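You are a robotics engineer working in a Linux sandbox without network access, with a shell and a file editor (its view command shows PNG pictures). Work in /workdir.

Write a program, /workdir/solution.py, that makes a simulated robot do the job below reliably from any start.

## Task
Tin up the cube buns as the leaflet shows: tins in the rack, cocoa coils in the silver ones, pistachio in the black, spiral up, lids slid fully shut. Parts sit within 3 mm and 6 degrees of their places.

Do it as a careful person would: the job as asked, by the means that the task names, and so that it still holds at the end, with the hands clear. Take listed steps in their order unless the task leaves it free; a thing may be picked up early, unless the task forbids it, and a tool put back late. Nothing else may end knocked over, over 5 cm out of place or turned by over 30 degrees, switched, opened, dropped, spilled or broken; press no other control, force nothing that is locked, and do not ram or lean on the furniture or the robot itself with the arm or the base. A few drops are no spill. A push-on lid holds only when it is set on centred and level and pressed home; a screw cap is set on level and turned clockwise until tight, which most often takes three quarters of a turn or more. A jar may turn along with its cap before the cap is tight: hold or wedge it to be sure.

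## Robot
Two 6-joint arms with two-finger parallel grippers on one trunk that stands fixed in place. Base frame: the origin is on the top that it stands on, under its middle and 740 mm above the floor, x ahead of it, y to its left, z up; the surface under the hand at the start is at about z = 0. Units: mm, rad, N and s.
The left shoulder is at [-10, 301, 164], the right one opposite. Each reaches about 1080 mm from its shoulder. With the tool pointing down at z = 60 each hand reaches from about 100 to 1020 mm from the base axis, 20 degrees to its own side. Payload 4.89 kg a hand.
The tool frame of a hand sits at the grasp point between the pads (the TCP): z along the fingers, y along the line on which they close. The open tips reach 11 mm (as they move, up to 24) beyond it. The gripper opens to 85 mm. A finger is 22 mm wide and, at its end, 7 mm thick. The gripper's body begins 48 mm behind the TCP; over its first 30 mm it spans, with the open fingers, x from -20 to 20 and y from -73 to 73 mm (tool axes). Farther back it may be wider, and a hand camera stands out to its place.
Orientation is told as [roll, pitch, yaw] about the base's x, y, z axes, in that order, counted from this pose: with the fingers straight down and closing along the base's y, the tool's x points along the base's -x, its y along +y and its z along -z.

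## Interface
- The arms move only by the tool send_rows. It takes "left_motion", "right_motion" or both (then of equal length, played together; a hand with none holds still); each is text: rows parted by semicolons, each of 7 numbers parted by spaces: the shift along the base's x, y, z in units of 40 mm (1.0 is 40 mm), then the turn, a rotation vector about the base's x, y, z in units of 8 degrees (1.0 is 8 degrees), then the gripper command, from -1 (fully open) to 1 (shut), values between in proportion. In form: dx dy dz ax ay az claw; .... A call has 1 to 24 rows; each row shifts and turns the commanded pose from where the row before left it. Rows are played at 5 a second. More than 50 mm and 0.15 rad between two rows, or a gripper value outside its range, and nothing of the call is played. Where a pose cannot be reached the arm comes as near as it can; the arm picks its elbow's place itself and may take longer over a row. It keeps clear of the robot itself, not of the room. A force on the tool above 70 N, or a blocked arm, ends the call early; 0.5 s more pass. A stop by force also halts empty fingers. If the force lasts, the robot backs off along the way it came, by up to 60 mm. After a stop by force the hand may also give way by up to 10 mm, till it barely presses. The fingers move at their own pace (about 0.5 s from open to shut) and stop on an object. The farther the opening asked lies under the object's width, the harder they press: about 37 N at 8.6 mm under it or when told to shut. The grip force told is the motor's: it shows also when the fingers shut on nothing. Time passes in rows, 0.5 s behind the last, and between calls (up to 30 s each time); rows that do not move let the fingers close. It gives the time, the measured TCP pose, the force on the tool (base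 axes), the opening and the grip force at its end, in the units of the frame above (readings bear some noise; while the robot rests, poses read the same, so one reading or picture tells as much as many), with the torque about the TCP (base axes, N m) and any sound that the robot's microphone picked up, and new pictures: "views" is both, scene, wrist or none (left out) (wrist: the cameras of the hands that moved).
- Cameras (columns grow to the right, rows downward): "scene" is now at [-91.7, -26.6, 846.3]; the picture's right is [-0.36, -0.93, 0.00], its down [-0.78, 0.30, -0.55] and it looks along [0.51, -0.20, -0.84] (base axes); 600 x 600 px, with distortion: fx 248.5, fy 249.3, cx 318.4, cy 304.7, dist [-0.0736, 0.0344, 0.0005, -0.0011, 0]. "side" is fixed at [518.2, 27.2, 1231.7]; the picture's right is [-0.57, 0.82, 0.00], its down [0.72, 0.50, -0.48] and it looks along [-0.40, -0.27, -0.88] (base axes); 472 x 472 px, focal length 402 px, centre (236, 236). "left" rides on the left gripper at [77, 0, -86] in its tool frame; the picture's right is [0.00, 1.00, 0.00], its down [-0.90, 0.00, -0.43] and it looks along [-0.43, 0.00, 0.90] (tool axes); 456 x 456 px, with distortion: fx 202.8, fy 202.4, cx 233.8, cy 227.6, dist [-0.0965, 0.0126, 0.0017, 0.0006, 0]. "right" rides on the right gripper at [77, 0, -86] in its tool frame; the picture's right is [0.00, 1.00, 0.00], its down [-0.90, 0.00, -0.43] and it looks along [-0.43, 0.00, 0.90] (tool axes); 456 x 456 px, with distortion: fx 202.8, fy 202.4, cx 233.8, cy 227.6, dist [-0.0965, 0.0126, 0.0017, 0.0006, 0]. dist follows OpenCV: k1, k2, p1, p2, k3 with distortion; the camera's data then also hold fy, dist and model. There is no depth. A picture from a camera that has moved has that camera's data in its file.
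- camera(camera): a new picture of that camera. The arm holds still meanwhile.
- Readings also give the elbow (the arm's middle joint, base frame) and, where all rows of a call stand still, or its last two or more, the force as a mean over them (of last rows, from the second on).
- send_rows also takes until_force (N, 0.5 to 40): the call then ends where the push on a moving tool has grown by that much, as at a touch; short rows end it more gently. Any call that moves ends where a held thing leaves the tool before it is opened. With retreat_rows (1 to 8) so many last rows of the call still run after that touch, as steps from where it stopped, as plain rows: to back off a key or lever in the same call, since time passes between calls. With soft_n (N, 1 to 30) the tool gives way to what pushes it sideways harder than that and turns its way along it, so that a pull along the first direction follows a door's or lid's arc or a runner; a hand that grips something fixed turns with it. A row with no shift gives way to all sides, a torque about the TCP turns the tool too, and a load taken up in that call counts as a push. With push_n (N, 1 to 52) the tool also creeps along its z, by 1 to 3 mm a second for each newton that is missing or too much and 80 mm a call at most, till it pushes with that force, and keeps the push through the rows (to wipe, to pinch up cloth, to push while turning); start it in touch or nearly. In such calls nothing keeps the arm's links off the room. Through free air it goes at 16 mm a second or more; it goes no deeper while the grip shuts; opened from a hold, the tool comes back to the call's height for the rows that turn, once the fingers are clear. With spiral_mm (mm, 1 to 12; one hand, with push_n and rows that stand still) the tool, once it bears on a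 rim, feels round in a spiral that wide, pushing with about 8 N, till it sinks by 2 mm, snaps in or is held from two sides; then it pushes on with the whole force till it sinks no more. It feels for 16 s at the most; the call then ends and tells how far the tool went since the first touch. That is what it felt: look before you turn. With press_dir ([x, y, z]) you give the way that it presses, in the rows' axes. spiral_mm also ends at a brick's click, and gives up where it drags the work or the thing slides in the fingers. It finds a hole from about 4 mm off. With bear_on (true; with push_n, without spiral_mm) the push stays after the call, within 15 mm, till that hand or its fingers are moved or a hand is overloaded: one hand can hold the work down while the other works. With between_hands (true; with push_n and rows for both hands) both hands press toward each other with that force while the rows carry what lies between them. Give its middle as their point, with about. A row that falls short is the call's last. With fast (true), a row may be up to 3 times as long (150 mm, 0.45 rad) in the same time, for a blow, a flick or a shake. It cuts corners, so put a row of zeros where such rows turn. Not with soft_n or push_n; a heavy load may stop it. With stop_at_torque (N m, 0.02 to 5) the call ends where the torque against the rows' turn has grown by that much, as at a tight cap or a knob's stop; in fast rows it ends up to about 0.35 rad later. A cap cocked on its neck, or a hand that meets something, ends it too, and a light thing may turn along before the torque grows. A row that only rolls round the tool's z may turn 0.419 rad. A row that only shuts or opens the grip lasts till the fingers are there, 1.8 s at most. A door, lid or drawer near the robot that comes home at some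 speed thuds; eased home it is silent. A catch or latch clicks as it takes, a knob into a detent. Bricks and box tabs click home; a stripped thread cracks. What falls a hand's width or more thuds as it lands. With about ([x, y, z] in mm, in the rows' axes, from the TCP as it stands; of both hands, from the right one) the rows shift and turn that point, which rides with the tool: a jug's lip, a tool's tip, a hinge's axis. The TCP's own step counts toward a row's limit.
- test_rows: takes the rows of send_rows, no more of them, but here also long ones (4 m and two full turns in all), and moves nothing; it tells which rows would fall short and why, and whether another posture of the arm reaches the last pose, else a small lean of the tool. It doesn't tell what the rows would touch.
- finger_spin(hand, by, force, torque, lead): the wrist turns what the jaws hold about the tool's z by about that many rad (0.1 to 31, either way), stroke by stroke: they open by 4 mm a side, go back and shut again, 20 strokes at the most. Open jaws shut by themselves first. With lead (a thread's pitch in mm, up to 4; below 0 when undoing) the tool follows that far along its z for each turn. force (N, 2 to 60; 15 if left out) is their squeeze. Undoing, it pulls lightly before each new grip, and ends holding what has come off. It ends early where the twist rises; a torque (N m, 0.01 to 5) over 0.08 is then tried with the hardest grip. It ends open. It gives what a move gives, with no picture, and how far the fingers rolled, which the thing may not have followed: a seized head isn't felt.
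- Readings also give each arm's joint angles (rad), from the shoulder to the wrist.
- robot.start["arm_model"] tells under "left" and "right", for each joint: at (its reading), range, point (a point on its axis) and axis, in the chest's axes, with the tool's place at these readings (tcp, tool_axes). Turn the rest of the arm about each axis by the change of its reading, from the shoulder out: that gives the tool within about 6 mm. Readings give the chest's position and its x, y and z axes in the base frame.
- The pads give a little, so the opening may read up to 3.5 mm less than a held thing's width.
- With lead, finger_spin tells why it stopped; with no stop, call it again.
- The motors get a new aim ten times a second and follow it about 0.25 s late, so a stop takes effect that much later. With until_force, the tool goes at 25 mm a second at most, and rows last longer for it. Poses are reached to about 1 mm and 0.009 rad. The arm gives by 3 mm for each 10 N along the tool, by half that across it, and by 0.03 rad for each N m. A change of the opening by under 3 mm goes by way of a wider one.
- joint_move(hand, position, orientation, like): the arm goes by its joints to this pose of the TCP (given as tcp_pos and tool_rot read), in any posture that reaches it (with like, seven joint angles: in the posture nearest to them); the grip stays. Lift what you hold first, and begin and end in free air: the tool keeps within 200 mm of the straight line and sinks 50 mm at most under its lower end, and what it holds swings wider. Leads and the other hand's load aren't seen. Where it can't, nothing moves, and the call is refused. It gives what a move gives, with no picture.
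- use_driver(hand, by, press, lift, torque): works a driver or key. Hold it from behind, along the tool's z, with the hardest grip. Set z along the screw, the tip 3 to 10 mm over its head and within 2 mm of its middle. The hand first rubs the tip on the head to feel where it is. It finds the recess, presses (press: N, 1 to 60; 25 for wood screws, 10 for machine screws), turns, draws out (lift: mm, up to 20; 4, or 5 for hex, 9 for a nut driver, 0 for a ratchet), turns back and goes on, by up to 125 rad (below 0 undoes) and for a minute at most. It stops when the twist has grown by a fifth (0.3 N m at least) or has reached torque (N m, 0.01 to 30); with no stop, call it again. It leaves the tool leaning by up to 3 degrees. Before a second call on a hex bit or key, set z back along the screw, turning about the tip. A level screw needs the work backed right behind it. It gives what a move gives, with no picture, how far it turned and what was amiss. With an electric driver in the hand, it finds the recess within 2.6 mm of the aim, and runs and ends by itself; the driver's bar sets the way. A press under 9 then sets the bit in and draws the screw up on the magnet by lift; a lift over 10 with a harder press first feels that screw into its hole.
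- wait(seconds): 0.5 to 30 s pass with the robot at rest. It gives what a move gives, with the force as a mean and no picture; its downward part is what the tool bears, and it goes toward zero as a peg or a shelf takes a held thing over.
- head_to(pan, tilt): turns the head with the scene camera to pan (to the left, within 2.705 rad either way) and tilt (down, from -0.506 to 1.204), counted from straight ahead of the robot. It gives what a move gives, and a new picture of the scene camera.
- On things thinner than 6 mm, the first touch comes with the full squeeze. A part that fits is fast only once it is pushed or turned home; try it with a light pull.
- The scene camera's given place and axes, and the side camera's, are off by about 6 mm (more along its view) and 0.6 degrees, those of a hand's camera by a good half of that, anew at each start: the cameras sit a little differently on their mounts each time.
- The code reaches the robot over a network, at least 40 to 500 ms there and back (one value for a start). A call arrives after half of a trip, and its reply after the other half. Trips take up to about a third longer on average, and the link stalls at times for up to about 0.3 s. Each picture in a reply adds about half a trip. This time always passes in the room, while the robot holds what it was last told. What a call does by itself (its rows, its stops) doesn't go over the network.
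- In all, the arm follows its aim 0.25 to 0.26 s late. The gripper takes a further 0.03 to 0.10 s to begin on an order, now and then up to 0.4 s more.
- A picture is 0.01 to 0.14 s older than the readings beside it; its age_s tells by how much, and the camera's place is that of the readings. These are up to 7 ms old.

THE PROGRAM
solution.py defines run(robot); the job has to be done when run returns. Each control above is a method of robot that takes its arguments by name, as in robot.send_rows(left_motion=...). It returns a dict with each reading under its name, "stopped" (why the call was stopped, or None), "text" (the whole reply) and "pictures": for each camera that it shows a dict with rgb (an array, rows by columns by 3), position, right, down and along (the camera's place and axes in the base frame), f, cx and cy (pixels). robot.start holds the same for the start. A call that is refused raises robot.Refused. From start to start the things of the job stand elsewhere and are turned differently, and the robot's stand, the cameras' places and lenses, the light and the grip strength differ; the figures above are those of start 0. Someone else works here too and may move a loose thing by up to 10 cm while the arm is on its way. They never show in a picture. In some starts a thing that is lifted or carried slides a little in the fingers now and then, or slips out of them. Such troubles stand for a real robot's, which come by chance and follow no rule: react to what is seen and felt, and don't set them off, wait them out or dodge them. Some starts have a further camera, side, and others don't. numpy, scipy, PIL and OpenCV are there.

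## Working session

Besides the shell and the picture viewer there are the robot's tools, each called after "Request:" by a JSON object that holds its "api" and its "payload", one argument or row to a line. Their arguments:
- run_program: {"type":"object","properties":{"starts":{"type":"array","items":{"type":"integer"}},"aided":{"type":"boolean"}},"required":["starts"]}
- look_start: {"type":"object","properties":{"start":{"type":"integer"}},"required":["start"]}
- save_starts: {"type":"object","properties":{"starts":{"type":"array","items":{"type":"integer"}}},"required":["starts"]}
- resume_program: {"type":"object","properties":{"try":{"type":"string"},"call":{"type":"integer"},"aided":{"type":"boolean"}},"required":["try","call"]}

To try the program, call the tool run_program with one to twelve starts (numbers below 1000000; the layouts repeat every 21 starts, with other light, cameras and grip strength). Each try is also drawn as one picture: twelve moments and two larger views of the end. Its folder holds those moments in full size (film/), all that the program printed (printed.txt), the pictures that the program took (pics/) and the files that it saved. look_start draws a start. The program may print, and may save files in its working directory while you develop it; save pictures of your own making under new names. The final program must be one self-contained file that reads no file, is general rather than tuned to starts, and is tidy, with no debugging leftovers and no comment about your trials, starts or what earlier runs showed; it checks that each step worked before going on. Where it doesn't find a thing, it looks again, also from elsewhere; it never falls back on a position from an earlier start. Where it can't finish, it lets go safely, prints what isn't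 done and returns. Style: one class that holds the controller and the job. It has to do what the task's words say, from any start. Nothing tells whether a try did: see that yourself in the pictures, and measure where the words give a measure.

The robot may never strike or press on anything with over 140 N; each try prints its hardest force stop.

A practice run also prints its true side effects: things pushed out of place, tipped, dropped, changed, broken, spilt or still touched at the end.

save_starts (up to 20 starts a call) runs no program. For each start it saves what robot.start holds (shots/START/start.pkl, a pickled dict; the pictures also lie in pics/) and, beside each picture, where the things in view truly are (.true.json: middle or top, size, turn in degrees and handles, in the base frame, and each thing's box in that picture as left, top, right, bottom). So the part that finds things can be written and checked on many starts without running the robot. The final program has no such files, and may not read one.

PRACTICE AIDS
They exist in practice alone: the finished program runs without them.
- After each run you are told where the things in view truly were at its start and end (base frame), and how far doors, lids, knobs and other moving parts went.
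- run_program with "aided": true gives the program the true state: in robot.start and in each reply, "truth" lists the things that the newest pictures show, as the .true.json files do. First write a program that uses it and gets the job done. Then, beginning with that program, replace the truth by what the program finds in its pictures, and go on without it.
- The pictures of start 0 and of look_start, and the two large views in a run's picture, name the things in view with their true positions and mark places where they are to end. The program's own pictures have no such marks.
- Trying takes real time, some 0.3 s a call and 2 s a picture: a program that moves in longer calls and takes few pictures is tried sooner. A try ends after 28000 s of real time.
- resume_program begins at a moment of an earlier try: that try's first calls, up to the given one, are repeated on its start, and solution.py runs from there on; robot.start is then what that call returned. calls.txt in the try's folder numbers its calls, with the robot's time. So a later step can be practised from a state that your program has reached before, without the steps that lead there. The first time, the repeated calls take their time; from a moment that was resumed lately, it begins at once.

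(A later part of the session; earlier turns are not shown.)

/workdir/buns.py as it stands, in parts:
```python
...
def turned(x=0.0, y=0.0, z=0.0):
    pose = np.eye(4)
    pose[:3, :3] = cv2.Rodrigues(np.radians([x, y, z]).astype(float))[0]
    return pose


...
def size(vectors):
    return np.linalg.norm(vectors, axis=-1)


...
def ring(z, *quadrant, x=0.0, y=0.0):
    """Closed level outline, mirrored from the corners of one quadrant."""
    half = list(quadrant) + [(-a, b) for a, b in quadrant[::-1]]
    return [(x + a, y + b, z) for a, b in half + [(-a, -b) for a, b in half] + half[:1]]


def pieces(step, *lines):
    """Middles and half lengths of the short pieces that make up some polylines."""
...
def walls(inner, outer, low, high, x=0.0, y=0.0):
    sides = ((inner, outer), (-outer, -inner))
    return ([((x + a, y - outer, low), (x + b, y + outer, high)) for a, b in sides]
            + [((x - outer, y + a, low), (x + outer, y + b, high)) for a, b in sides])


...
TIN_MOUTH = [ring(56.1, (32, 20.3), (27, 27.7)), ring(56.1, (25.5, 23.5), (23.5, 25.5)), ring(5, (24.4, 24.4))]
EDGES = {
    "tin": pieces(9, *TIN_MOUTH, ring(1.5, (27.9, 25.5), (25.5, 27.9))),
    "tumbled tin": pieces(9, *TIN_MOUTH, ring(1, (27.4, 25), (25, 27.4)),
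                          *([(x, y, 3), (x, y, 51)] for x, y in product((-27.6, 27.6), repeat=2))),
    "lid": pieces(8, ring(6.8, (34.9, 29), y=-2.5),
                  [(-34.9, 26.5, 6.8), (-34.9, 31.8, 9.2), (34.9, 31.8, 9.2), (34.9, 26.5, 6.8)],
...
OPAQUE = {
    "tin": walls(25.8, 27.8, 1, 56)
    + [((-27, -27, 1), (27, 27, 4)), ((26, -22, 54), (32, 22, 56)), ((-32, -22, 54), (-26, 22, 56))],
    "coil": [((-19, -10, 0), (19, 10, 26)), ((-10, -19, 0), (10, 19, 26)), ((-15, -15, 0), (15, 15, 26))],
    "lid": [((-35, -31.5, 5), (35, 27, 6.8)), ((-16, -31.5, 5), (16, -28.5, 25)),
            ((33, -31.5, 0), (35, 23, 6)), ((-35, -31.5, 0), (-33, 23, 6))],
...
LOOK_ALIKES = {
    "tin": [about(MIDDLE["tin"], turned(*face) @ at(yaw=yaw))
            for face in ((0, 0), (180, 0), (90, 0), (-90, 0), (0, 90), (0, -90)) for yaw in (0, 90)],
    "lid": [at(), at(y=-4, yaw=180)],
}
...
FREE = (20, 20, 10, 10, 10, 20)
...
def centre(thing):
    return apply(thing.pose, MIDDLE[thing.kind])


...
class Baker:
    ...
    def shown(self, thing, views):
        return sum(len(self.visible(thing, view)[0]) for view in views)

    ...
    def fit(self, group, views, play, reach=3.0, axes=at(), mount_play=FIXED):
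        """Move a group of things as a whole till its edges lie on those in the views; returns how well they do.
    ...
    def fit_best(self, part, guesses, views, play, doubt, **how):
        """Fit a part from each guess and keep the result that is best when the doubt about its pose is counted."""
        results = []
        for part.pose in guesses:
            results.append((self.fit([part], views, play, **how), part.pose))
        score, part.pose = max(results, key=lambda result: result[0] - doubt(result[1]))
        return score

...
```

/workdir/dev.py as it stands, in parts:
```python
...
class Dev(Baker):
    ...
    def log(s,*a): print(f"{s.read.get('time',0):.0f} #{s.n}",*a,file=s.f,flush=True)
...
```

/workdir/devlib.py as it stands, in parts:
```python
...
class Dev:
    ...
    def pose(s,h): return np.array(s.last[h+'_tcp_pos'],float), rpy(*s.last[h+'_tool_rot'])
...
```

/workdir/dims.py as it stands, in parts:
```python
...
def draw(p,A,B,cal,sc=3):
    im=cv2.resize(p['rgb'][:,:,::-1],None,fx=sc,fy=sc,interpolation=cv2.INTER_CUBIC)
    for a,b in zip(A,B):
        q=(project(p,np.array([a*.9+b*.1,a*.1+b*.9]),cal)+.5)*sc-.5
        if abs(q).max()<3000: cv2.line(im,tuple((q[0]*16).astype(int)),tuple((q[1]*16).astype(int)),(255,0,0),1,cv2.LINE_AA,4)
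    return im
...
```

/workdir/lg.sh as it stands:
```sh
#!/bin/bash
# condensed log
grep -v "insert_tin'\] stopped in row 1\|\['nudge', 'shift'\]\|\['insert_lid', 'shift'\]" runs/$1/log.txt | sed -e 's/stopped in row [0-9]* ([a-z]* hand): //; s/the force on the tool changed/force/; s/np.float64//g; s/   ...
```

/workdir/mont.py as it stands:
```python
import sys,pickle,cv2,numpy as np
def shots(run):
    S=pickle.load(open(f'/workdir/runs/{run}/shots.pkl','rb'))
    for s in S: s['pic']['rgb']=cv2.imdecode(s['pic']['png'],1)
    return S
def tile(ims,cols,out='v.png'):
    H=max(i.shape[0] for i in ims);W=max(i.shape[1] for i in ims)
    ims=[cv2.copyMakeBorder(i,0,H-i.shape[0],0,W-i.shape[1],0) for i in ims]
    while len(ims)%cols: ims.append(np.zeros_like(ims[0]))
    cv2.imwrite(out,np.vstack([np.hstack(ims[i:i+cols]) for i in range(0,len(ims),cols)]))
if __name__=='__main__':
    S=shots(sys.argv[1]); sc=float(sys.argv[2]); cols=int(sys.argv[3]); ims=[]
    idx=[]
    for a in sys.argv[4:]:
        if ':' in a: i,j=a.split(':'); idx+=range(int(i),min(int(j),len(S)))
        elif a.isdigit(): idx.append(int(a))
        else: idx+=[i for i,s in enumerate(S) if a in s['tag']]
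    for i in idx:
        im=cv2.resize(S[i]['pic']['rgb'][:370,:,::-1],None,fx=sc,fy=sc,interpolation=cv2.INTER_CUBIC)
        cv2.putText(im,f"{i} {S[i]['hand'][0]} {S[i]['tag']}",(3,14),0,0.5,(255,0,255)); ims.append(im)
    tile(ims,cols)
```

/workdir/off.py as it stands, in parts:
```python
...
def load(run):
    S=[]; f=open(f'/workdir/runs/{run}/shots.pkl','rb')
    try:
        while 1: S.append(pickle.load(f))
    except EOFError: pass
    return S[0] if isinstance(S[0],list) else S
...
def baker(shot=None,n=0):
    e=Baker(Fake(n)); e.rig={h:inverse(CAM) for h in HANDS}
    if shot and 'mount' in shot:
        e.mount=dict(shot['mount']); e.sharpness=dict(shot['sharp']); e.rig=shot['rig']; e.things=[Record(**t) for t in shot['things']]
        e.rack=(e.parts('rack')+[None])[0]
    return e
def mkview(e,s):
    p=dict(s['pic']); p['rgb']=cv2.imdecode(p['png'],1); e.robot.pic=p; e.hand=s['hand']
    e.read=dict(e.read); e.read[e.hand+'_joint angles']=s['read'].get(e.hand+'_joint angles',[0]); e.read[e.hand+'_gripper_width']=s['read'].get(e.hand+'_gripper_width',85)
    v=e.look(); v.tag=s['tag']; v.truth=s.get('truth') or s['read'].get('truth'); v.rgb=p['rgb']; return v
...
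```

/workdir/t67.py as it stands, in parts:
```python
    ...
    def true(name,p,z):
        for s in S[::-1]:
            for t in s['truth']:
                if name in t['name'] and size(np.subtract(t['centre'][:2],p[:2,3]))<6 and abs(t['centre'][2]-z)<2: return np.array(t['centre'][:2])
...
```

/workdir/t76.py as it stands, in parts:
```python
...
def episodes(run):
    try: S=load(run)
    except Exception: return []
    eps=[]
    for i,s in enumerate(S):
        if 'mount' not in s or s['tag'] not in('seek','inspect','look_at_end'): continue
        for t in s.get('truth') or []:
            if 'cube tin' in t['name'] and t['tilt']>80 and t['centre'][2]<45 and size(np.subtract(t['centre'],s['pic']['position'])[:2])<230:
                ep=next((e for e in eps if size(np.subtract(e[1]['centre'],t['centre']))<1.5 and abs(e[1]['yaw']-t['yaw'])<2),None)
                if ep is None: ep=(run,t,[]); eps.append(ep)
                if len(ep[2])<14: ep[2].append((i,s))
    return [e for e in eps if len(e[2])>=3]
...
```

```bash
cd /workdir; cp buns.py old/buns_v12.py; for r in 203 208 209; do echo == $r; ./lg.sh 044_start$r 135 | grep -v "discover coil\|discover lid\|EXPLORED\|hold q\|SEEK\|BACK OUT\| truth\|discover tin \[\]" | sed 's/ERR\[[^]]*\]//; s/lean.*//' | head -48; done
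```

```text
== 203
114 #28 discover tin ['(66.4,273.1,0.0 y55 t0) s1 q0.96 l-2.3 ', '(93.8,-75.8,0.0 y84 t0) s1 q0.90 l-1.4 ', '(40.8,98.5,0.0 y20 t0) s0 
114 #28 PLAN tin (369.3,268.2,0.0 y27 t0) -> 0 right 
125 #30 inspect 1.01 1.00 (369.1,268.4,0.0 y27 t0) [-0.2 0.2 0. ]  tilt0
140 #30 CHAOS tumble tin -69 [0 1 0]
150 #34 discover tin ['(244.2,196.5,28.5 y-62 t89) s0 q0.80 l-0.5  tilt180'] 
150 #34 PLAN tin (93.8,-75.8,0.0 y84 t0) -> 1 right 
159 #36 inspect 0.86 0.89 (93.5,-75.3,0.0 y84 t0) [-0.3 0.5 0. ]  tilt0
181 #39 verify tin True q-1.00 [0.2 0.3 0. ] [ 0. 0. -0.] rack q1.03 [-0.3 0.3]  tilt0
181 #39 PLAN tin (40.8,98.5,0.0 y20 t0) -> 0 right 
186 #41 inspect 1.01 1.02 (41.0,98.9,0.0 y20 t0) [0.2 0.4 0. ]  tilt0
209 #44 verify tin True q-1.00 [0. 0.1 0. ] [ 0. 0. -0.1] rack q0.88 [-0.3 -1. ]  tilt0
209 #44 PLAN tin (66.4,273.1,0.0 y55 t0) -> 3 right 
213 #46 inspect 0.87 0.83 (66.0,273.0,0.0 y55 t0) [-0.4 -0.1 0. ]  tilt0
235 #50 discover tin ['(62.2,267.9,0.0 y53 t0) s1 q0.92 l-2.2  tilt0'] 
235 #50 PLAN tin (62.2,267.9,0.0 y53 t0) -> 3 right 
242 #52 inspect 0.86 0.84 (62.2,268.1,0.0 y53 t0) [0. 0.2 0. ]  tilt0
255 #52 CHAOS tumble tin 57 [1 0 0]
266 #56 discover tin ['(-15.4,110.2,27.7 y118 t90) s1 q0.94 l-0.5  tilt180'] 
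266 #56 PLAN tin (-15.4,110.2,27.7 y118 t90) -> (374.9,132.8,8.3 y88 t15) right 
282 #60 inspect 0.94 0.80 (-2.9,148.9,30.0 y-62 t91) [12.5 38.7 2.3]  tilt180
282 #60 PLAN tin (244.2,196.5,28.5 y-62 t89) -> (362.9,264.9,7.3 y-62 t15) right 
297 #66 inspect 0.69 0.63 (269.2,209.7,57.4 y-52 t180) [25. 13.2 28.9]  tilt180
297 #66 PLAN tin (269.2,209.7,57.4 y-52 t180) -> (344.4,255.4,32.0 y27 t90) right 
308 #68 inspect 0.86 0.94 (270.0,209.6,54.7 y34 t179) [ 0.8 -0.1 -2.7]  tilt180
326 #68 stop ['carry_out', 'put_down'] force [360.1 263.1 42.8] F [0.6 0.3 0.3] w 56.1 []
338 #72 discover tin ['(392.1,278.3,30.2 y-154 t93) s0 q0.71 l-0.4  tilt86'] 
338 #72 PLAN tin (392.1,278.3,30.2 y-154 t93) -> (259.0,161.1,8.4 y-124 t15) right 
370 #78 INSPECT FAILED 0.59 0.44 (340.6,253.1,29.0 y27 t86) [-51.5 -25.2 -1.2]  tilt86
380 #82 discover tin ['(392.3,278.1,30.9 y26 t93) s0 q0.76 l-0.4  tilt86'] 
380 #82 PLAN tin (392.3,278.1,30.9 y26 t93) -> (365.3,262.2,8.4 y-124 t15) right 
406 #88 INSPECT FAILED 0.52 0.52 (352.8,290.3,27.6 y-151 t85) [-39.5 12.1 -3.3]  tilt86
473 #99 PLAN tin (-2.9,148.9,30.0 y-62 t91) -> (217.2,289.7,7.3 y-92 t15) left 
482 #101 inspect 0.69 0.54 (-3.7,147.2,29.4 y-60 t89) [-0.8 -1.7 -0.6]  tilt180
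502 #101 stop ['carry_out', 'put_down'] force [217.5 290.2 52.7] F [-0.3 0.2 1. ] w 56.0 []
503 #101 stop ['carry_out', 'put_down'] force [217.6 290.2 52.7] F [0.3 0.6 1.3] w 56.0 []
514 #105 discover tin ['(234.6,289.1,30.2 y178 t86) s0 q0.94 l-0.4 '] 
584 #119 PLAN tin (234.6,289.1,30.2 y178 t86) -> (258.9,161.1,8.4 y-122 t15) right 
602 #124 inspect 0.93 0.71 (234.6,289.3,30.0 y178 t86) [ 0.1 0.2 -0.2]  tilt86
621 #124 stop ['carry_out', 'put_down'] force [263.4 164.5 49.4] F [ 0.1 0.4 -0.4] w 56.1 []
634 #128 discover tin ['(260.2,161.8,0.0 y-120 t0) s1 q0.89 l-1.9 '] 
707 #142 PLAN tin (260.2,161.8,0.0 y-120 t0) -> 3 left 
716 #144 inspect 1.00 0.93 (260.4,161.5,0.0 y-120 t0) [ 0.2 -0.3 0. ]  tilt0
742 #147 verify tin True q-1.00 [-0. 0.2 0. ] [0. 0. 0.] rack q1.01 [ 0.1 -0.4]  tilt0
742 #147 NO PLAN tin
826 #165 NO PLAN tin
839 #169 discover tin ['(329.6,-104.7,52.6 y-86 t111) s0 q0.65 l0.0  tilt0'] 
864 #169 END 
== 208
133 #28 discover tin ['(272.8,236.6,0.0 y75 t0) s1 q0.99 l-2.0 ', '(38.8,134.5,0.0 y127 t0) s1 q0.95 l-2.3 ', '(290.7,328.8,0.0 y101 t0
133 #28 PLAN tin (446.5,144.4,0.0 y41 t0) -> 0 right 
147 #30 inspect 0.99 0.93 (446.6,144.9,0.0 y41 t0) [0. 0.5 0. ]  tilt0
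171 #33 verify tin True q-1.00 [0.5 0.3 0. ] [ 0. 0. -0.] rack q1.06 [-0. 0.2]  tilt0
171 #33 PLAN tin (272.8,236.6,0.0 y75 t0) -> 1 right 
176 #35 inspect 0.81 0.71 (272.7,237.2,0.0 y74 t0) [-0.1 0.6 0. ]  tilt0
199 #39 discover tin ['(183.8,243.9,0.0 y-107 t0) s1 q0.97 l-1.9  tilt0'] 
199 #39 PLAN tin (290.7,328.8,0.0 y101 t0) -> 2 right 
208 #41 inspect 0.91 0.81 (290.9,329.0,0.0 y101 t0) [0.2 0.2 0. ]  tilt0
225 #41 CHAOS tumble tin -50 [0 1 0]
238 #45 discover tin ['(207.3,377.8,28.2 y9 t88) s0 q0.66 l-0.7  tilt90'] 
238 #45 PLAN tin (183.8,243.9,0.0 y-107 t0) -> 3 right 
247 #47 inspect 0.84 0.76 (183.9,243.7,0.0 y-107 t0) [ 0.1 -0.1 0. ]  tilt0
264 #47 CHAOS tumble tin -64 [1 0 0]
277 #51 discover tin ['(227.1,229.7,29.1 y76 t91) s1 q0.96 l-0.9  tilt90'] 
277 #51 PLAN tin (38.8,134.5,0.0 y127 t0) -> 1 right 
286 #53 inspect 0.80 0.69 (39.0,135.1,0.0 y126 t0) [0.2 0.5 0. ]  tilt0
312 #56 verify tin True q-1.00 [-0.2 0.1 0. ] [0. 0. 0.1] rack q0.94 [ 0.3 -0.9]  tilt0
312 #56 PLAN tin (227.1,229.7,29.1 y76 t91) -> (444.7,137.4,7.3 y166 t15) right 
339 #62 inspect 0.98 0.97 (227.4,229.5,29.2 y76 t90) [ 0.3 -0.2 0.1]  tilt90
360 #62 stop ['carry_out', 'put_down'] force [446.5 138.3 43.5] F [-0.5 -0.2 0. ] w 56.1 []
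376 #66 discover tin ['(448.8,142.1,0.0 y169 t0) s1 q0.89 l-2.0  tilt0'] 
376 #66 PLAN tin (448.8,142.1,0.0 y169 t0) -> 3 right 
390 #68 inspect 0.88 0.82 (448.6,142.1,0.0 y169 t0) [-0.2 0. 0. ]  tilt0
407 #68 CHAOS tumble tin -69 [1 0 0]
422 #72 discover tin ['(441.3,121.0,0.0 y160 t0) s1 q0.96 l-1.7  tilt0'] 
422 #72 PLAN tin (441.3,121.0,0.0 y160 t0) -> 3 right 
432 #74 inspect 0.91 0.91 (441.4,120.9,0.0 y160 t0) [ 0. -0.1 0. ]  tilt0
458 #77 verify tin True q-1.00 [0.4 0.7 0. ] [ 0. 0. -0.] rack q0.86 [0.7 0.4]  tilt0
458 #77 PLAN tin (207.3,377.8,28.2 y9 t88) -> (44.6,138.9,7.4 y-51 t15) right 
473 #81 inspect 0.71 0.58 (239.0,353.2,29.4 y-82 t91) [ 31.7 -24.6 1.2]  tilt90
473 #81 PLAN tin (239.0,353.2,29.4 y-82 t91) -> (424.2,127.5,29.3 y128 t91) right 
482 #83 inspect 0.67 0.59 (238.9,353.6,29.7 y-82 t92) [-0.1 0.4 0.3]  tilt90
502 #83 stop ['carry_out', 'put_down'] force [447.2 143.5 40.8] F [0.6 0.1 0.7] w 55.9 []
517 #87 discover tin ['(395.0,-106.0,28.9 y99 t84) s0 q0.76 l-0.2  tilt0'] 
517 #87 PLAN tin (395.0,-106.0,28.9 y99 t84) -> (443.9,137.6,7.3 y159 t15) right 
551 #93 INSPECT FAILED 0.30 0.30 (396.9,-120.5,25.6 y97 t83) [ 1.9 -14.4 -3.3]  tilt0
566 #97 discover tin ['(258.9,-116.7,74.9 y87 t97) s0 q0.64 l-0.2  tilt0'] 
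566 #97 PLAN tin (258.9,-116.7,74.9 y87 t97) -> (446.6,137.1,7.7 y177 t15) right 
601 #103 INSPECT FAILED 0.29 0.29 (258.4,-114.0,76.4 y81 t98) [-0.5 2.7 1.5]  tilt0
652 #114 discover tin ['(425.7,125.9,28.3 y-52 t90) s0 q0.76 l0.0  tilt90'] 
652 #114 PLAN tin (425.7,125.9,28.3 y-52 t90) -> (443.8,137.7,7.3 y-22 t15) right 
686 #120 INSPECT FAILED 0.58 0.16 (425.3,126.5,29.7 y-52 t91) [-0.4 0.6 1.4]  tilt90
700 #124 discover tin ['(391.7,-86.5,27.6 y98 t84) s0 q0.78 l-0.2  tilt0'] 
700 #124 PLAN tin (391.7,-86.5,27.6 y98 t84) -> (259.6,-420.6,7.4 y-142 t15) right 
730 #130 INSPECT FAILED 0.29 0.28 (390.9,-85.6,26.0 y98 t82) [-0.9 0.9 -1.6]  tilt0
780 #141 discover tin ['(425.4,126.1,28.3 y127 t91) s0 q0.76 l0.0  tilt90'] 
800 #141 PLAN tin (425.4,126.1,28.3 y127 t91) -> (439.8,147.1,7.3 y67 t15) left 
== 209
114 #28 discover tin ['(320.0,204.3,0.0 y49 t0) s1 q0.96 l-1.8 ', '(80.9,163.3,0.0 y81 t0) s1 q0.89 l-1.6 ', '(327.1,94.3,0.0 y175 t0) 
114 #28 PLAN tin (530.4,110.2,0.0 y27 t0) -> 0 right 
125 #30 inspect 0.96 0.93 (530.7,110.5,0.0 y27 t0) [0.4 0.3 0. ]  tilt0
139 #30 CHAOS tumble tin 56 [1 0 0]
150 #34 discover tin ['(404.5,-23.4,63.6 y165 t90) s0 q0.96 l-0.2  tilt0'] 
150 #34 PLAN tin (320.0,204.3,0.0 y49 t0) -> 1 right 
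171 #36 inspect 0.90 0.88 (319.7,204.5,0.0 y49 t0) [-0.4 0.3 0. ]  tilt0
187 #36 CHAOS tumble tin -78 [0 1 0]
197 #40 discover tin ['(287.2,120.0,29.3 y-165 t89) s1 q0.87 l-0.8  tilt90'] 
197 #40 PLAN tin (80.9,163.3,0.0 y81 t0) -> 1 right 
207 #42 inspect 0.85 0.78 (81.0,163.6,0.0 y81 t0) [0.1 0.3 0. ]  tilt0
222 #42 CHAOS tumble tin 69 [1 0 0]
232 #46 discover tin ['(144.7,227.5,29.3 y4 t91) s1 q0.97 l0.0  tilt90'] 
232 #46 PLAN tin (327.1,94.3,0.0 y175 t0) -> 0 right 
240 #48 INSPECT FAILED 0.57 0.57 (330.0,92.9,0.0 y179 t0) [ 2.9 -1.4 0. ]  tilt0
249 #52 discover tin ['(329.7,85.3,0.0 y179 t0) s0 q0.97 l-0.5  tilt0'] 
249 #52 PLAN tin (329.7,85.3,0.0 y179 t0) -> 0 right 
261 #54 inspect 1.06 0.96 (329.7,85.3,0.0 y179 t0) [-0. -0. 0.]  tilt0
275 #54 CHAOS tumble tin 80 [1 0 0]
285 #58 discover tin ['(517.5,70.1,32.5 y73 t93) s0 q0.66 l-0.4  tilt86'] 
285 #58 PLAN tin (287.2,120.0,29.3 y-165 t89) -> (318.3,197.2,7.4 y165 t15) right 
304 #64 inspect 0.95 0.91 (287.5,120.2,29.5 y-163 t90) [0.3 0.2 0.2]  tilt90
321 #64 stop ['carry_out', 'put_down'] force [318.7 196.9 41.4] F [-0.9 -0.4 -0.1] w 56.2 []
333 #68 discover tin ['(321.3,200.2,0.0 y170 t0) s1 q0.97 l-1.9  tilt0'] 
333 #68 PLAN tin (321.3,200.2,0.0 y170 t0) -> 1 right 
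341 #70 inspect 0.91 0.91 (321.4,200.6,0.0 y170 t0) [0.1 0.4 0. ]  tilt0
364 #73 verify tin True q-1.00 [ 0.4 -0.6 0. ] [0. 0. 0.1] rack q1.06 [-0.1 0.1]  tilt0
364 #73 PLAN tin (404.5,-23.4,63.6 y165 t90) -> (216.3,166.4,9.8 y-45 t15) right 
377 #78 INSPECT FAILED 0.20 0.19 (401.3,-19.6,68.0 y163 t93) [-3.2 3.7 4.5]  tilt86
388 #82 discover tin ['(284.0,-19.9,59.7 y179 t8) s0 q0.63 l0.4  tilt0'] 
388 #82 PLAN tin (284.0,-19.9,59.7 y179 t8) -> 0 right 
403 #84 INSPECT FAILED 0.28 0.28 (277.0,-23.0,63.3 y-179 t15) [-7. -3.2 3.6]  tilt0
484 #102 PLAN tin (517.5,70.1,32.5 y73 t93) -> (327.0,202.3,7.5 y73 t15) left 
506 #107 inspect 0.66 0.65 (462.5,83.8,28.6 y164 t86) [-54.9 13.7 -3.9]  tilt86
522 #107 PLAN tin (462.5,83.8,28.6 y164 t86) -> (137.0,57.0,8.3 y74 t15) right 
530 #109 inspect 0.71 0.57 (462.2,83.5,29.3 y164 t87) [-0.3 -0.3 0.8]  tilt86
552 #109 stop ['carry_out', 'put_down'] force [138.5 61.6 40.3] F [ 0.4 -0.1 -0.4] w 56.0 []
565 #113 discover tin ['(136.7,52.8,0.0 y74 t0) s0 q0.92 l-0.3 '] 
637 #127 PLAN tin (136.7,52.8,0.0 y74 t0) -> 2 left 
648 #129 inspect 0.92 0.93 (136.3,53.1,0.0 y74 t0) [-0.4 0.2 0. ]  tilt0
672 #132 verify tin True q-1.00 [-0. -1. 0.] [ 0. 0. -0.1] rack q0.95 [-0. 0.6]  tilt0
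672 #132 PLAN tin (144.7,227.5,29.3 y4 t91) -> (96.5,140.1,29.0 y34 t91) left 
689 #137 inspect 1.00 1.02 (144.8,227.8,29.5 y4 t91) [0. 0.3 0.3]  tilt90
708 #137 stop ['carry_out', 'put_down'] force [ 83.9 158.4 40.3] F [ 0.3 -0.9 1.1] w 56.2 []
720 #141 discover tin ['(95.8,141.0,29.1 y34 t90) s0 q0.95 l-0.8 '] 
792 #155 PLAN tin (95.8,141.0,29.1 y34 t90) -> (84.9,157.3,7.3 y34 t15) right 
813 #160 inspect 1.03 1.09 (95.8,140.3,29.8 y34 t90) [-0. -0.7 0.7]  tilt90
834 #160 stop ['carry_out', 'put_down'] force [ 85.6 155.7 43.4] F [-0.5 0.5 0.4] w 56.0 []
```

```bash
cd /workdir && sed -i 's/len(ep\[2\])<14/len(ep[2])<10/' t76.py && time python t76.py
```

```text
22
real	0m19.184s
user	0m33.442s
sys	0m0.563s
```

View /workdir/v.png

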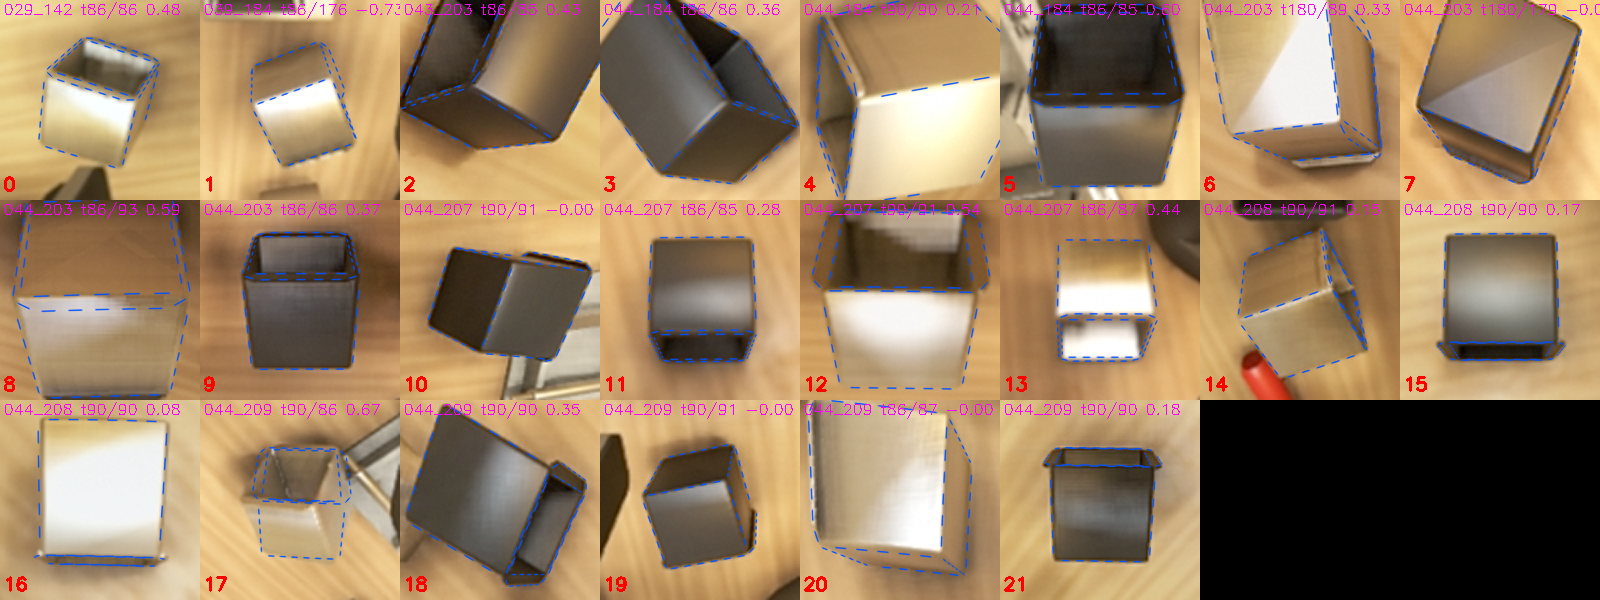

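```bash
cd /workdir && cat > t78.py <<'E'
from t76 import *
def prep(a):
    run,t,g=a; e=baker(g[0][1]); e.things=[x for x in e.things if x.kind in BULK and not(x.kind=='tin' and x.slot is None and (size(centre(x)-t['centre'])<30 or not any(size(centre(x)-u['centre'])<15 for u in g[0][1]['truth'])))]
    V=[mkview(e,s) for _,s in g]; p=Record(kind='tin',pose=at(),slot=None,sort=0,inspected=False)
    turns={86:[turned(y=86),turned(y=-86)],90:[turned(x=90),turned(x=-90)],180:[turned(x=180)]}[t['tilt']]
    def doubt(q): p.pose=q; return -.25*np.log(1+e.shown(p,V))
    q=e.fit_best(p,[at(*t['centre'][:2],29.7 if t['tilt']==86 else 28,t['yaw'])@u@at(z=-28) for u in turns],V,(2,2,1,0,0,1),doubt,reach=2)
    if t['tilt']==90 and 0: print()
    return e,V,p,q,run,t,[i for i,_ in g]
if __name__=='__main__':
    runs=['029_start142','039_start184','043_start203']+[r[5:] for r in sorted(glob.glob('runs/044_*'))]
    with Pool(2) as pl: A=sum(pl.map(episodes,runs),[]); D=pl.map(prep,A)
    for d in D:
        d[0].robot=None; d[0].read=None
    pickle.dump(D,open('cubes3.pkl','wb'))
    ims=[]
    for k,(e,V,p,q,run,t,idx) in enumerate(D):
        print(k,run,idx[0],len(idx),t['tilt'],t['yaw'],p.pose[:3,2].round(1),round(q,2))
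        if k in (6,8,14,16,17):
            vs=sorted(V,key=lambda v:-e.shown(p,[v]))[:8]; ims+=[draw(e,v,[p],2,55) for v in vs]+[np.zeros((220,220,3),np.uint8)]*(8-len(vs))
    tile(ims,8)
E
sed -i 's/len(ep\[2\])<10/len(ep[2])<20/' t76.py; python t78.py
```

```text
0 029_start142 40 14 86 147.0 [ 0.8 -0.5  0.1] 0.63
1 039_start184 41 20 86 113.0 [-0.4  0.9  0.1] 0.57
2 043_start203 46 20 86 -93.0 [-0.1 -1.   0.1] 0.89
3 044_start184 35 14 86 -95.0 [-0.1 -1.   0.1] 0.79
4 044_start184 41 10 90 102.0 [1.  0.2 0. ] 0.66
5 044_start184 62 8 86 -56.0 [ 0.6 -0.8  0.1] 0.21
6 044_start203 30 15 180 28.0 [ 0. -0. -1.] 0.69
7 044_start203 52 8 180 28.0 [ 0. -0. -1.] 0.89
8 044_start203 68 20 86 -153.0 [0.9 0.4 0.1] 0.62
9 044_start203 101 6 86 178.0 [-1.   0.   0.1] 0.86
10 044_start207 30 18 90 167.0 [0.2 1.  0. ] 1.02
11 044_start207 36 11 86 70.0 [0.3 0.9 0.1] 1.01
12 044_start207 42 6 90 -92.0 [-1.  0.  0.] 0.7
13 044_start207 48 6 86 -99.0 [0.2 1.  0.1] 0.64
14 044_start208 41 16 90 -83.0 [-1.  -0.1  0. ] 0.63
15 044_start208 47 7 90 76.0 [ 1.  -0.2  0. ] 0.94
16 044_start208 83 20 90 127.0 [0.8 0.6 0. ] 0.63
17 044_start209 30 19 90 -23.0 [-0.4 -0.9  0. ] 0.24
18 044_start209 36 20 90 16.0 [-0.3  1.   0. ] 0.96
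19 044_start209 42 20 90 -176.0 [-0.1  1.   0. ] 0.95
20 044_start209 54 20 86 164.0 [ 1.  -0.3  0.1] 0.64
21 044_start209 137 6 90 -146.0 [-0.6  0.8  0. ] 0.98
```

View /workdir/v.png

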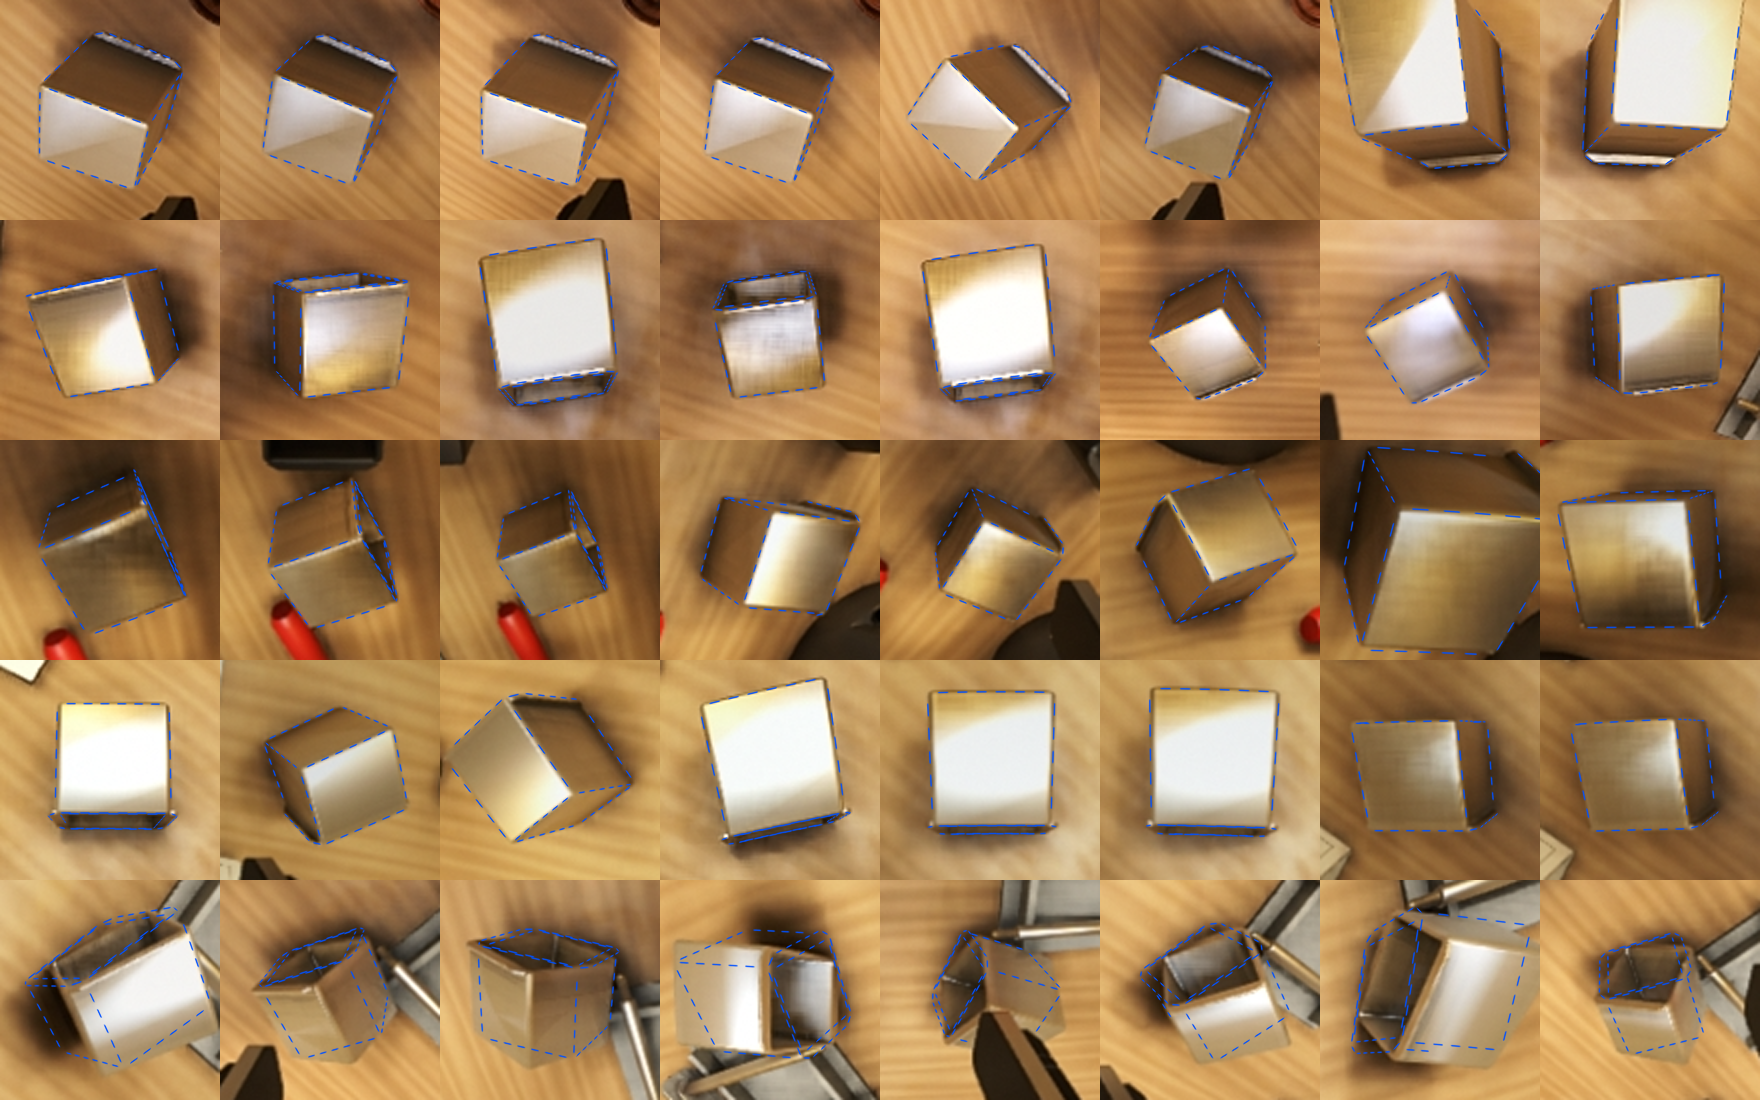

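```bash
cd /workdir && cat > t79.py <<'E'
from off import *
from multiprocessing import Pool
cv2.setNumThreads(1)
D=[d for d in pickle.load(open('cubes3.pkl','rb')) if d[3]>.4]
def model(a,b,z,floor=1):
    return pieces(9,*TIN_MOUTH[:2+floor],ring(z,(b,b-2.4),(b-2.4,b)),*([(x,y,3),(x,y,51)] for x,y in product((-a,a),repeat=2)))
def opaque(o,z):
    return walls(25.8,o,z,56)+[((-o+.8,-o+.8,z),(o-.8,o-.8,4)),((26,-22,54),(32,22,56)),((-32,-22,54),(-26,22,56))]
def f(par):
    a,b,z=par; buns.EDGES['tumbled tin']=model(a,b,z); buns.OPAQUE['tin']=opaque(min(27.8,a+.25),max(1,z-.2)); q=[];n=[]
    for e,V,p,q0,*_ in D:
        p0=p.pose; q.append(e.fit([p],V[:12],FREE,2)); n.append(e.shown(p,V[:12])); p.pose=p0
    q=np.array(q); s=np.array([d[3]<.75 for d in D]); return par,round(q[s].mean(),3),round(q[s].min(),2),round(q[~s].mean(),3),int(np.mean(n))
with Pool(2) as pl:
    for r in pl.map(f,[(27.6,27.4,1),(27.2,27.4,1),(26.8,27.4,1),(26.4,27.4,1),(27.6,27.6,.5),(27.2,27.2,.5),(26.8,26.8,.5),(26.8,27.4,.5),(26.8,27.8,.2),(27.2,27.8,.2),(26.8,26.8,1.5),(27,27.5,0)]): print(r)
E
time python t79.py
```

```text
((27.6, 27.4, 1), np.float64(0.666), np.float64(0.61), np.float64(0.941), 461)
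((27.2, 27.4, 1), np.float64(0.675), np.float64(0.62), np.float64(0.956), 469)
((26.8, 27.4, 1), np.float64(0.685), np.float64(0.65), np.float64(0.92), 474)
((26.4, 27.4, 1), np.float64(0.702), np.float64(0.65), np.float64(0.867), 480)
((27.6, 27.6, 0.5), np.float64(0.656), np.float64(0.6), np.float64(0.935), 463)
((27.2, 27.2, 0.5), np.float64(0.67), np.float64(0.6), np.float64(0.944), 470)
((26.8, 26.8, 0.5), np.float64(0.669), np.float64(0.62), np.float64(0.892), 452)
((26.8, 27.4, 0.5), np.float64(0.681), np.float64(0.64), np.float64(0.91), 474)
((26.8, 27.8, 0.2), np.float64(0.662), np.float64(0.61), np.float64(0.876), 477)
((27.2, 27.8, 0.2), np.float64(0.648), np.float64(0.57), np.float64(0.906), 471)
((26.8, 26.8, 1.5), np.float64(0.663), np.float64(0.62), np.float64(0.867), 451)
((27, 27.5, 0), np.float64(0.649), np.float64(0.57), np.float64(0.889), 474)
real	0m6.412s
user	0m11.755s
sys	0m0.315s
```

```bash
cd /workdir && cat > t80.py <<'E'
from off import *
from multiprocessing import Pool
cv2.setNumThreads(1)
D=[d for d in pickle.load(open('cubes3.pkl','rb')) if d[3]>.4]
def groups(V,idx):
    G=[]
    for k,(v,i) in enumerate(zip(V,idx)):
        t='seek' if v.tag=='seek' else 'insp'
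        if not G or G[-1][0]!=t or i!=idx[k-1]+1 or len(G[-1][2])>=(4 if t=='seek' else 6): G.append((t,i,[]))
        G[-1][2].append(v)
    return G
def f(k):
    e,V,p,q0,run,t,idx=D[k]; true=p.pose; out=[]
    for tag,i,W in groups(V,idx):
        p.pose=true
        if sum(e.shown(p,[v])>20 for v in W)<(3 if tag=='insp' else 2): continue
        R=[]
        for turn in LOOK_ALIKES['tin']:
            p.pose=true@turn; q=e.fit([p],W,FREE); R.append((q,e.shown(p,W)))
        out.append((run,tag,i,len(W),q0<.75,np.array(R)))
    return out
if __name__=='__main__':
    with Pool(2) as pl: O=sum(pl.map(f,range(len(D))),[])
    for tag in('insp','seek'):
        for silver in (True,False):
            A=[o for o in O if o[1]==tag and o[4]==silver]
            print(tag,'silver' if silver else 'black',len(A),[(w,sum(int(np.argmax(o[5][:,0]+w*np.log(o[5][:,1]))==0) for o in A),sum(int(np.argmax(o[5][:,0]+w*np.log(o[5][:,1]))<2) for o in A)) for w in (0,.1,.2,.3,.45,.6)],'true q',np.sort([o[5][0,0] for o in A])[:8])
    for o in O:
        if o[1]=='insp' and o[4]: print(o[:4],(o[5][:,0]+.3*np.log(o[5][:,1]/o[5][0,1])))
E
grep -c "'tag'" dev.py; sed -i "s/s\['tag'\] not in('seek','inspect','look_at_end')/s['tag'] not in('seek','inspect','look_at_end','look_at_side')/; s/len(ep\[2\])<20/len(ep[2])<40/" t76.py; python t78.py >/dev/null; time python t80.py
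```

```text
0
insp silver 17 [(0, 14, 14), (0.1, 14, 14), (0.2, 14, 14), (0.3, 14, 14), (0.45, 11, 11), (0.6, 8, 9)] true q [0.57 0.58 0.58 0.6  0.6  0.64 0.66 0.66]
insp black 16 [(0, 12, 12), (0.1, 14, 14), (0.2, 16, 16), (0.3, 16, 16), (0.45, 15, 15), (0.6, 15, 15)] true q [0.87 0.92 0.92 0.93 0.93 0.94 0.95 0.96]
seek silver 21 [(0, 16, 17), (0.1, 16, 17), (0.2, 15, 16), (0.3, 12, 12), (0.45, 9, 9), (0.6, 5, 5)] true q [0.61 0.61 0.64 0.64 0.65 0.66 0.66 0.67]
seek black 17 [(0, 14, 14), (0.1, 15, 15), (0.2, 15, 15), (0.3, 16, 16), (0.45, 16, 16), (0.6, 12, 12)] true q [0.78 0.83 0.85 0.86 0.87 0.89 0.94 0.95]
('029_start142', 'insp', 56, 3) [0.66 0.65 0.6  0.61 0.64 0.7  0.54 0.64 0.56 0.53 0.62 0.64]
('039_start184', 'insp', 56, 6) [0.67 0.54 0.64 0.57 0.51 0.59 0.53 0.63 0.62 0.61 0.6  0.56]
('039_start184', 'insp', 62, 3) [0.68 0.68 0.78 0.6  0.6  0.67 0.66 0.69 0.62 0.68 0.6  0.55]
('044_start184', 'insp', 50, 3) [0.7  0.58 0.5  0.5  0.48 0.53 0.42 0.39 0.53 0.43 0.49 0.48]
('044_start184', 'insp', 89, 5) [0.69 0.51 0.54 0.55 0.53 0.53 0.49 0.47 0.46 0.46 0.44 0.45]
('044_start203', 'insp', 60, 6) [0.69 0.66 0.46 0.5  0.65 0.59 0.62 0.58 0.62 0.64 0.6  0.62]
('044_start203', 'insp', 72, 6) [0.6  0.54 0.53 0.5  0.49 0.47 0.49 0.5  0.52 0.45 0.53 0.57]
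('044_start203', 'insp', 82, 6) [0.57 0.53 0.45 0.48 0.46 0.49 0.45 0.51 0.5  0.49 0.49 0.51]
('044_start203', 'insp', 119, 4) [0.68 0.58 0.62 0.64 0.68 0.66 0.59 0.64 0.58 0.48 0.63 0.64]
('044_start207', 'insp', 89, 4) [0.64 0.51 0.43 0.41 0.47 0.41 0.4  0.46 0.47 0.42 0.47 0.47]
('044_start207', 'insp', 76, 4) [0.6  0.51 0.49 0.48 0.42 0.42 0.44 0.51 0.46 0.52 0.42 0.49]
('044_start208', 'insp', 59, 3) [0.73 0.59 0.67 0.64 0.64 0.7  0.48 0.53 0.67 0.61 0.63 0.64]
('044_start208', 'insp', 77, 6) [0.69 0.57 0.61 0.6  0.65 0.66 0.5  0.48 0.64 0.61 0.58 0.61]
('044_start208', 'insp', 114, 6) [0.58 0.48 0.48 0.44 0.48 0.51 0.46 0.43 0.5  0.47 0.45 0.49]
('044_start208', 'insp', 141, 6) [0.58 0.47 0.49 0.44 0.46 0.46 0.43 0.42 0.48 0.44 0.42 0.45]
('044_start209', 'insp', 75, 3) [0.66 0.69 0.73 0.72 0.73 0.69 0.62 0.66 0.57 0.56 0.7  0.6 ]
('044_start209', 'insp', 102, 6) [0.7  0.68 0.55 0.54 0.56 0.57 0.6  0.56 0.49 0.5  0.6  0.65]
real	0m11.494s
user	0m20.848s
sys	0m0.377s
```

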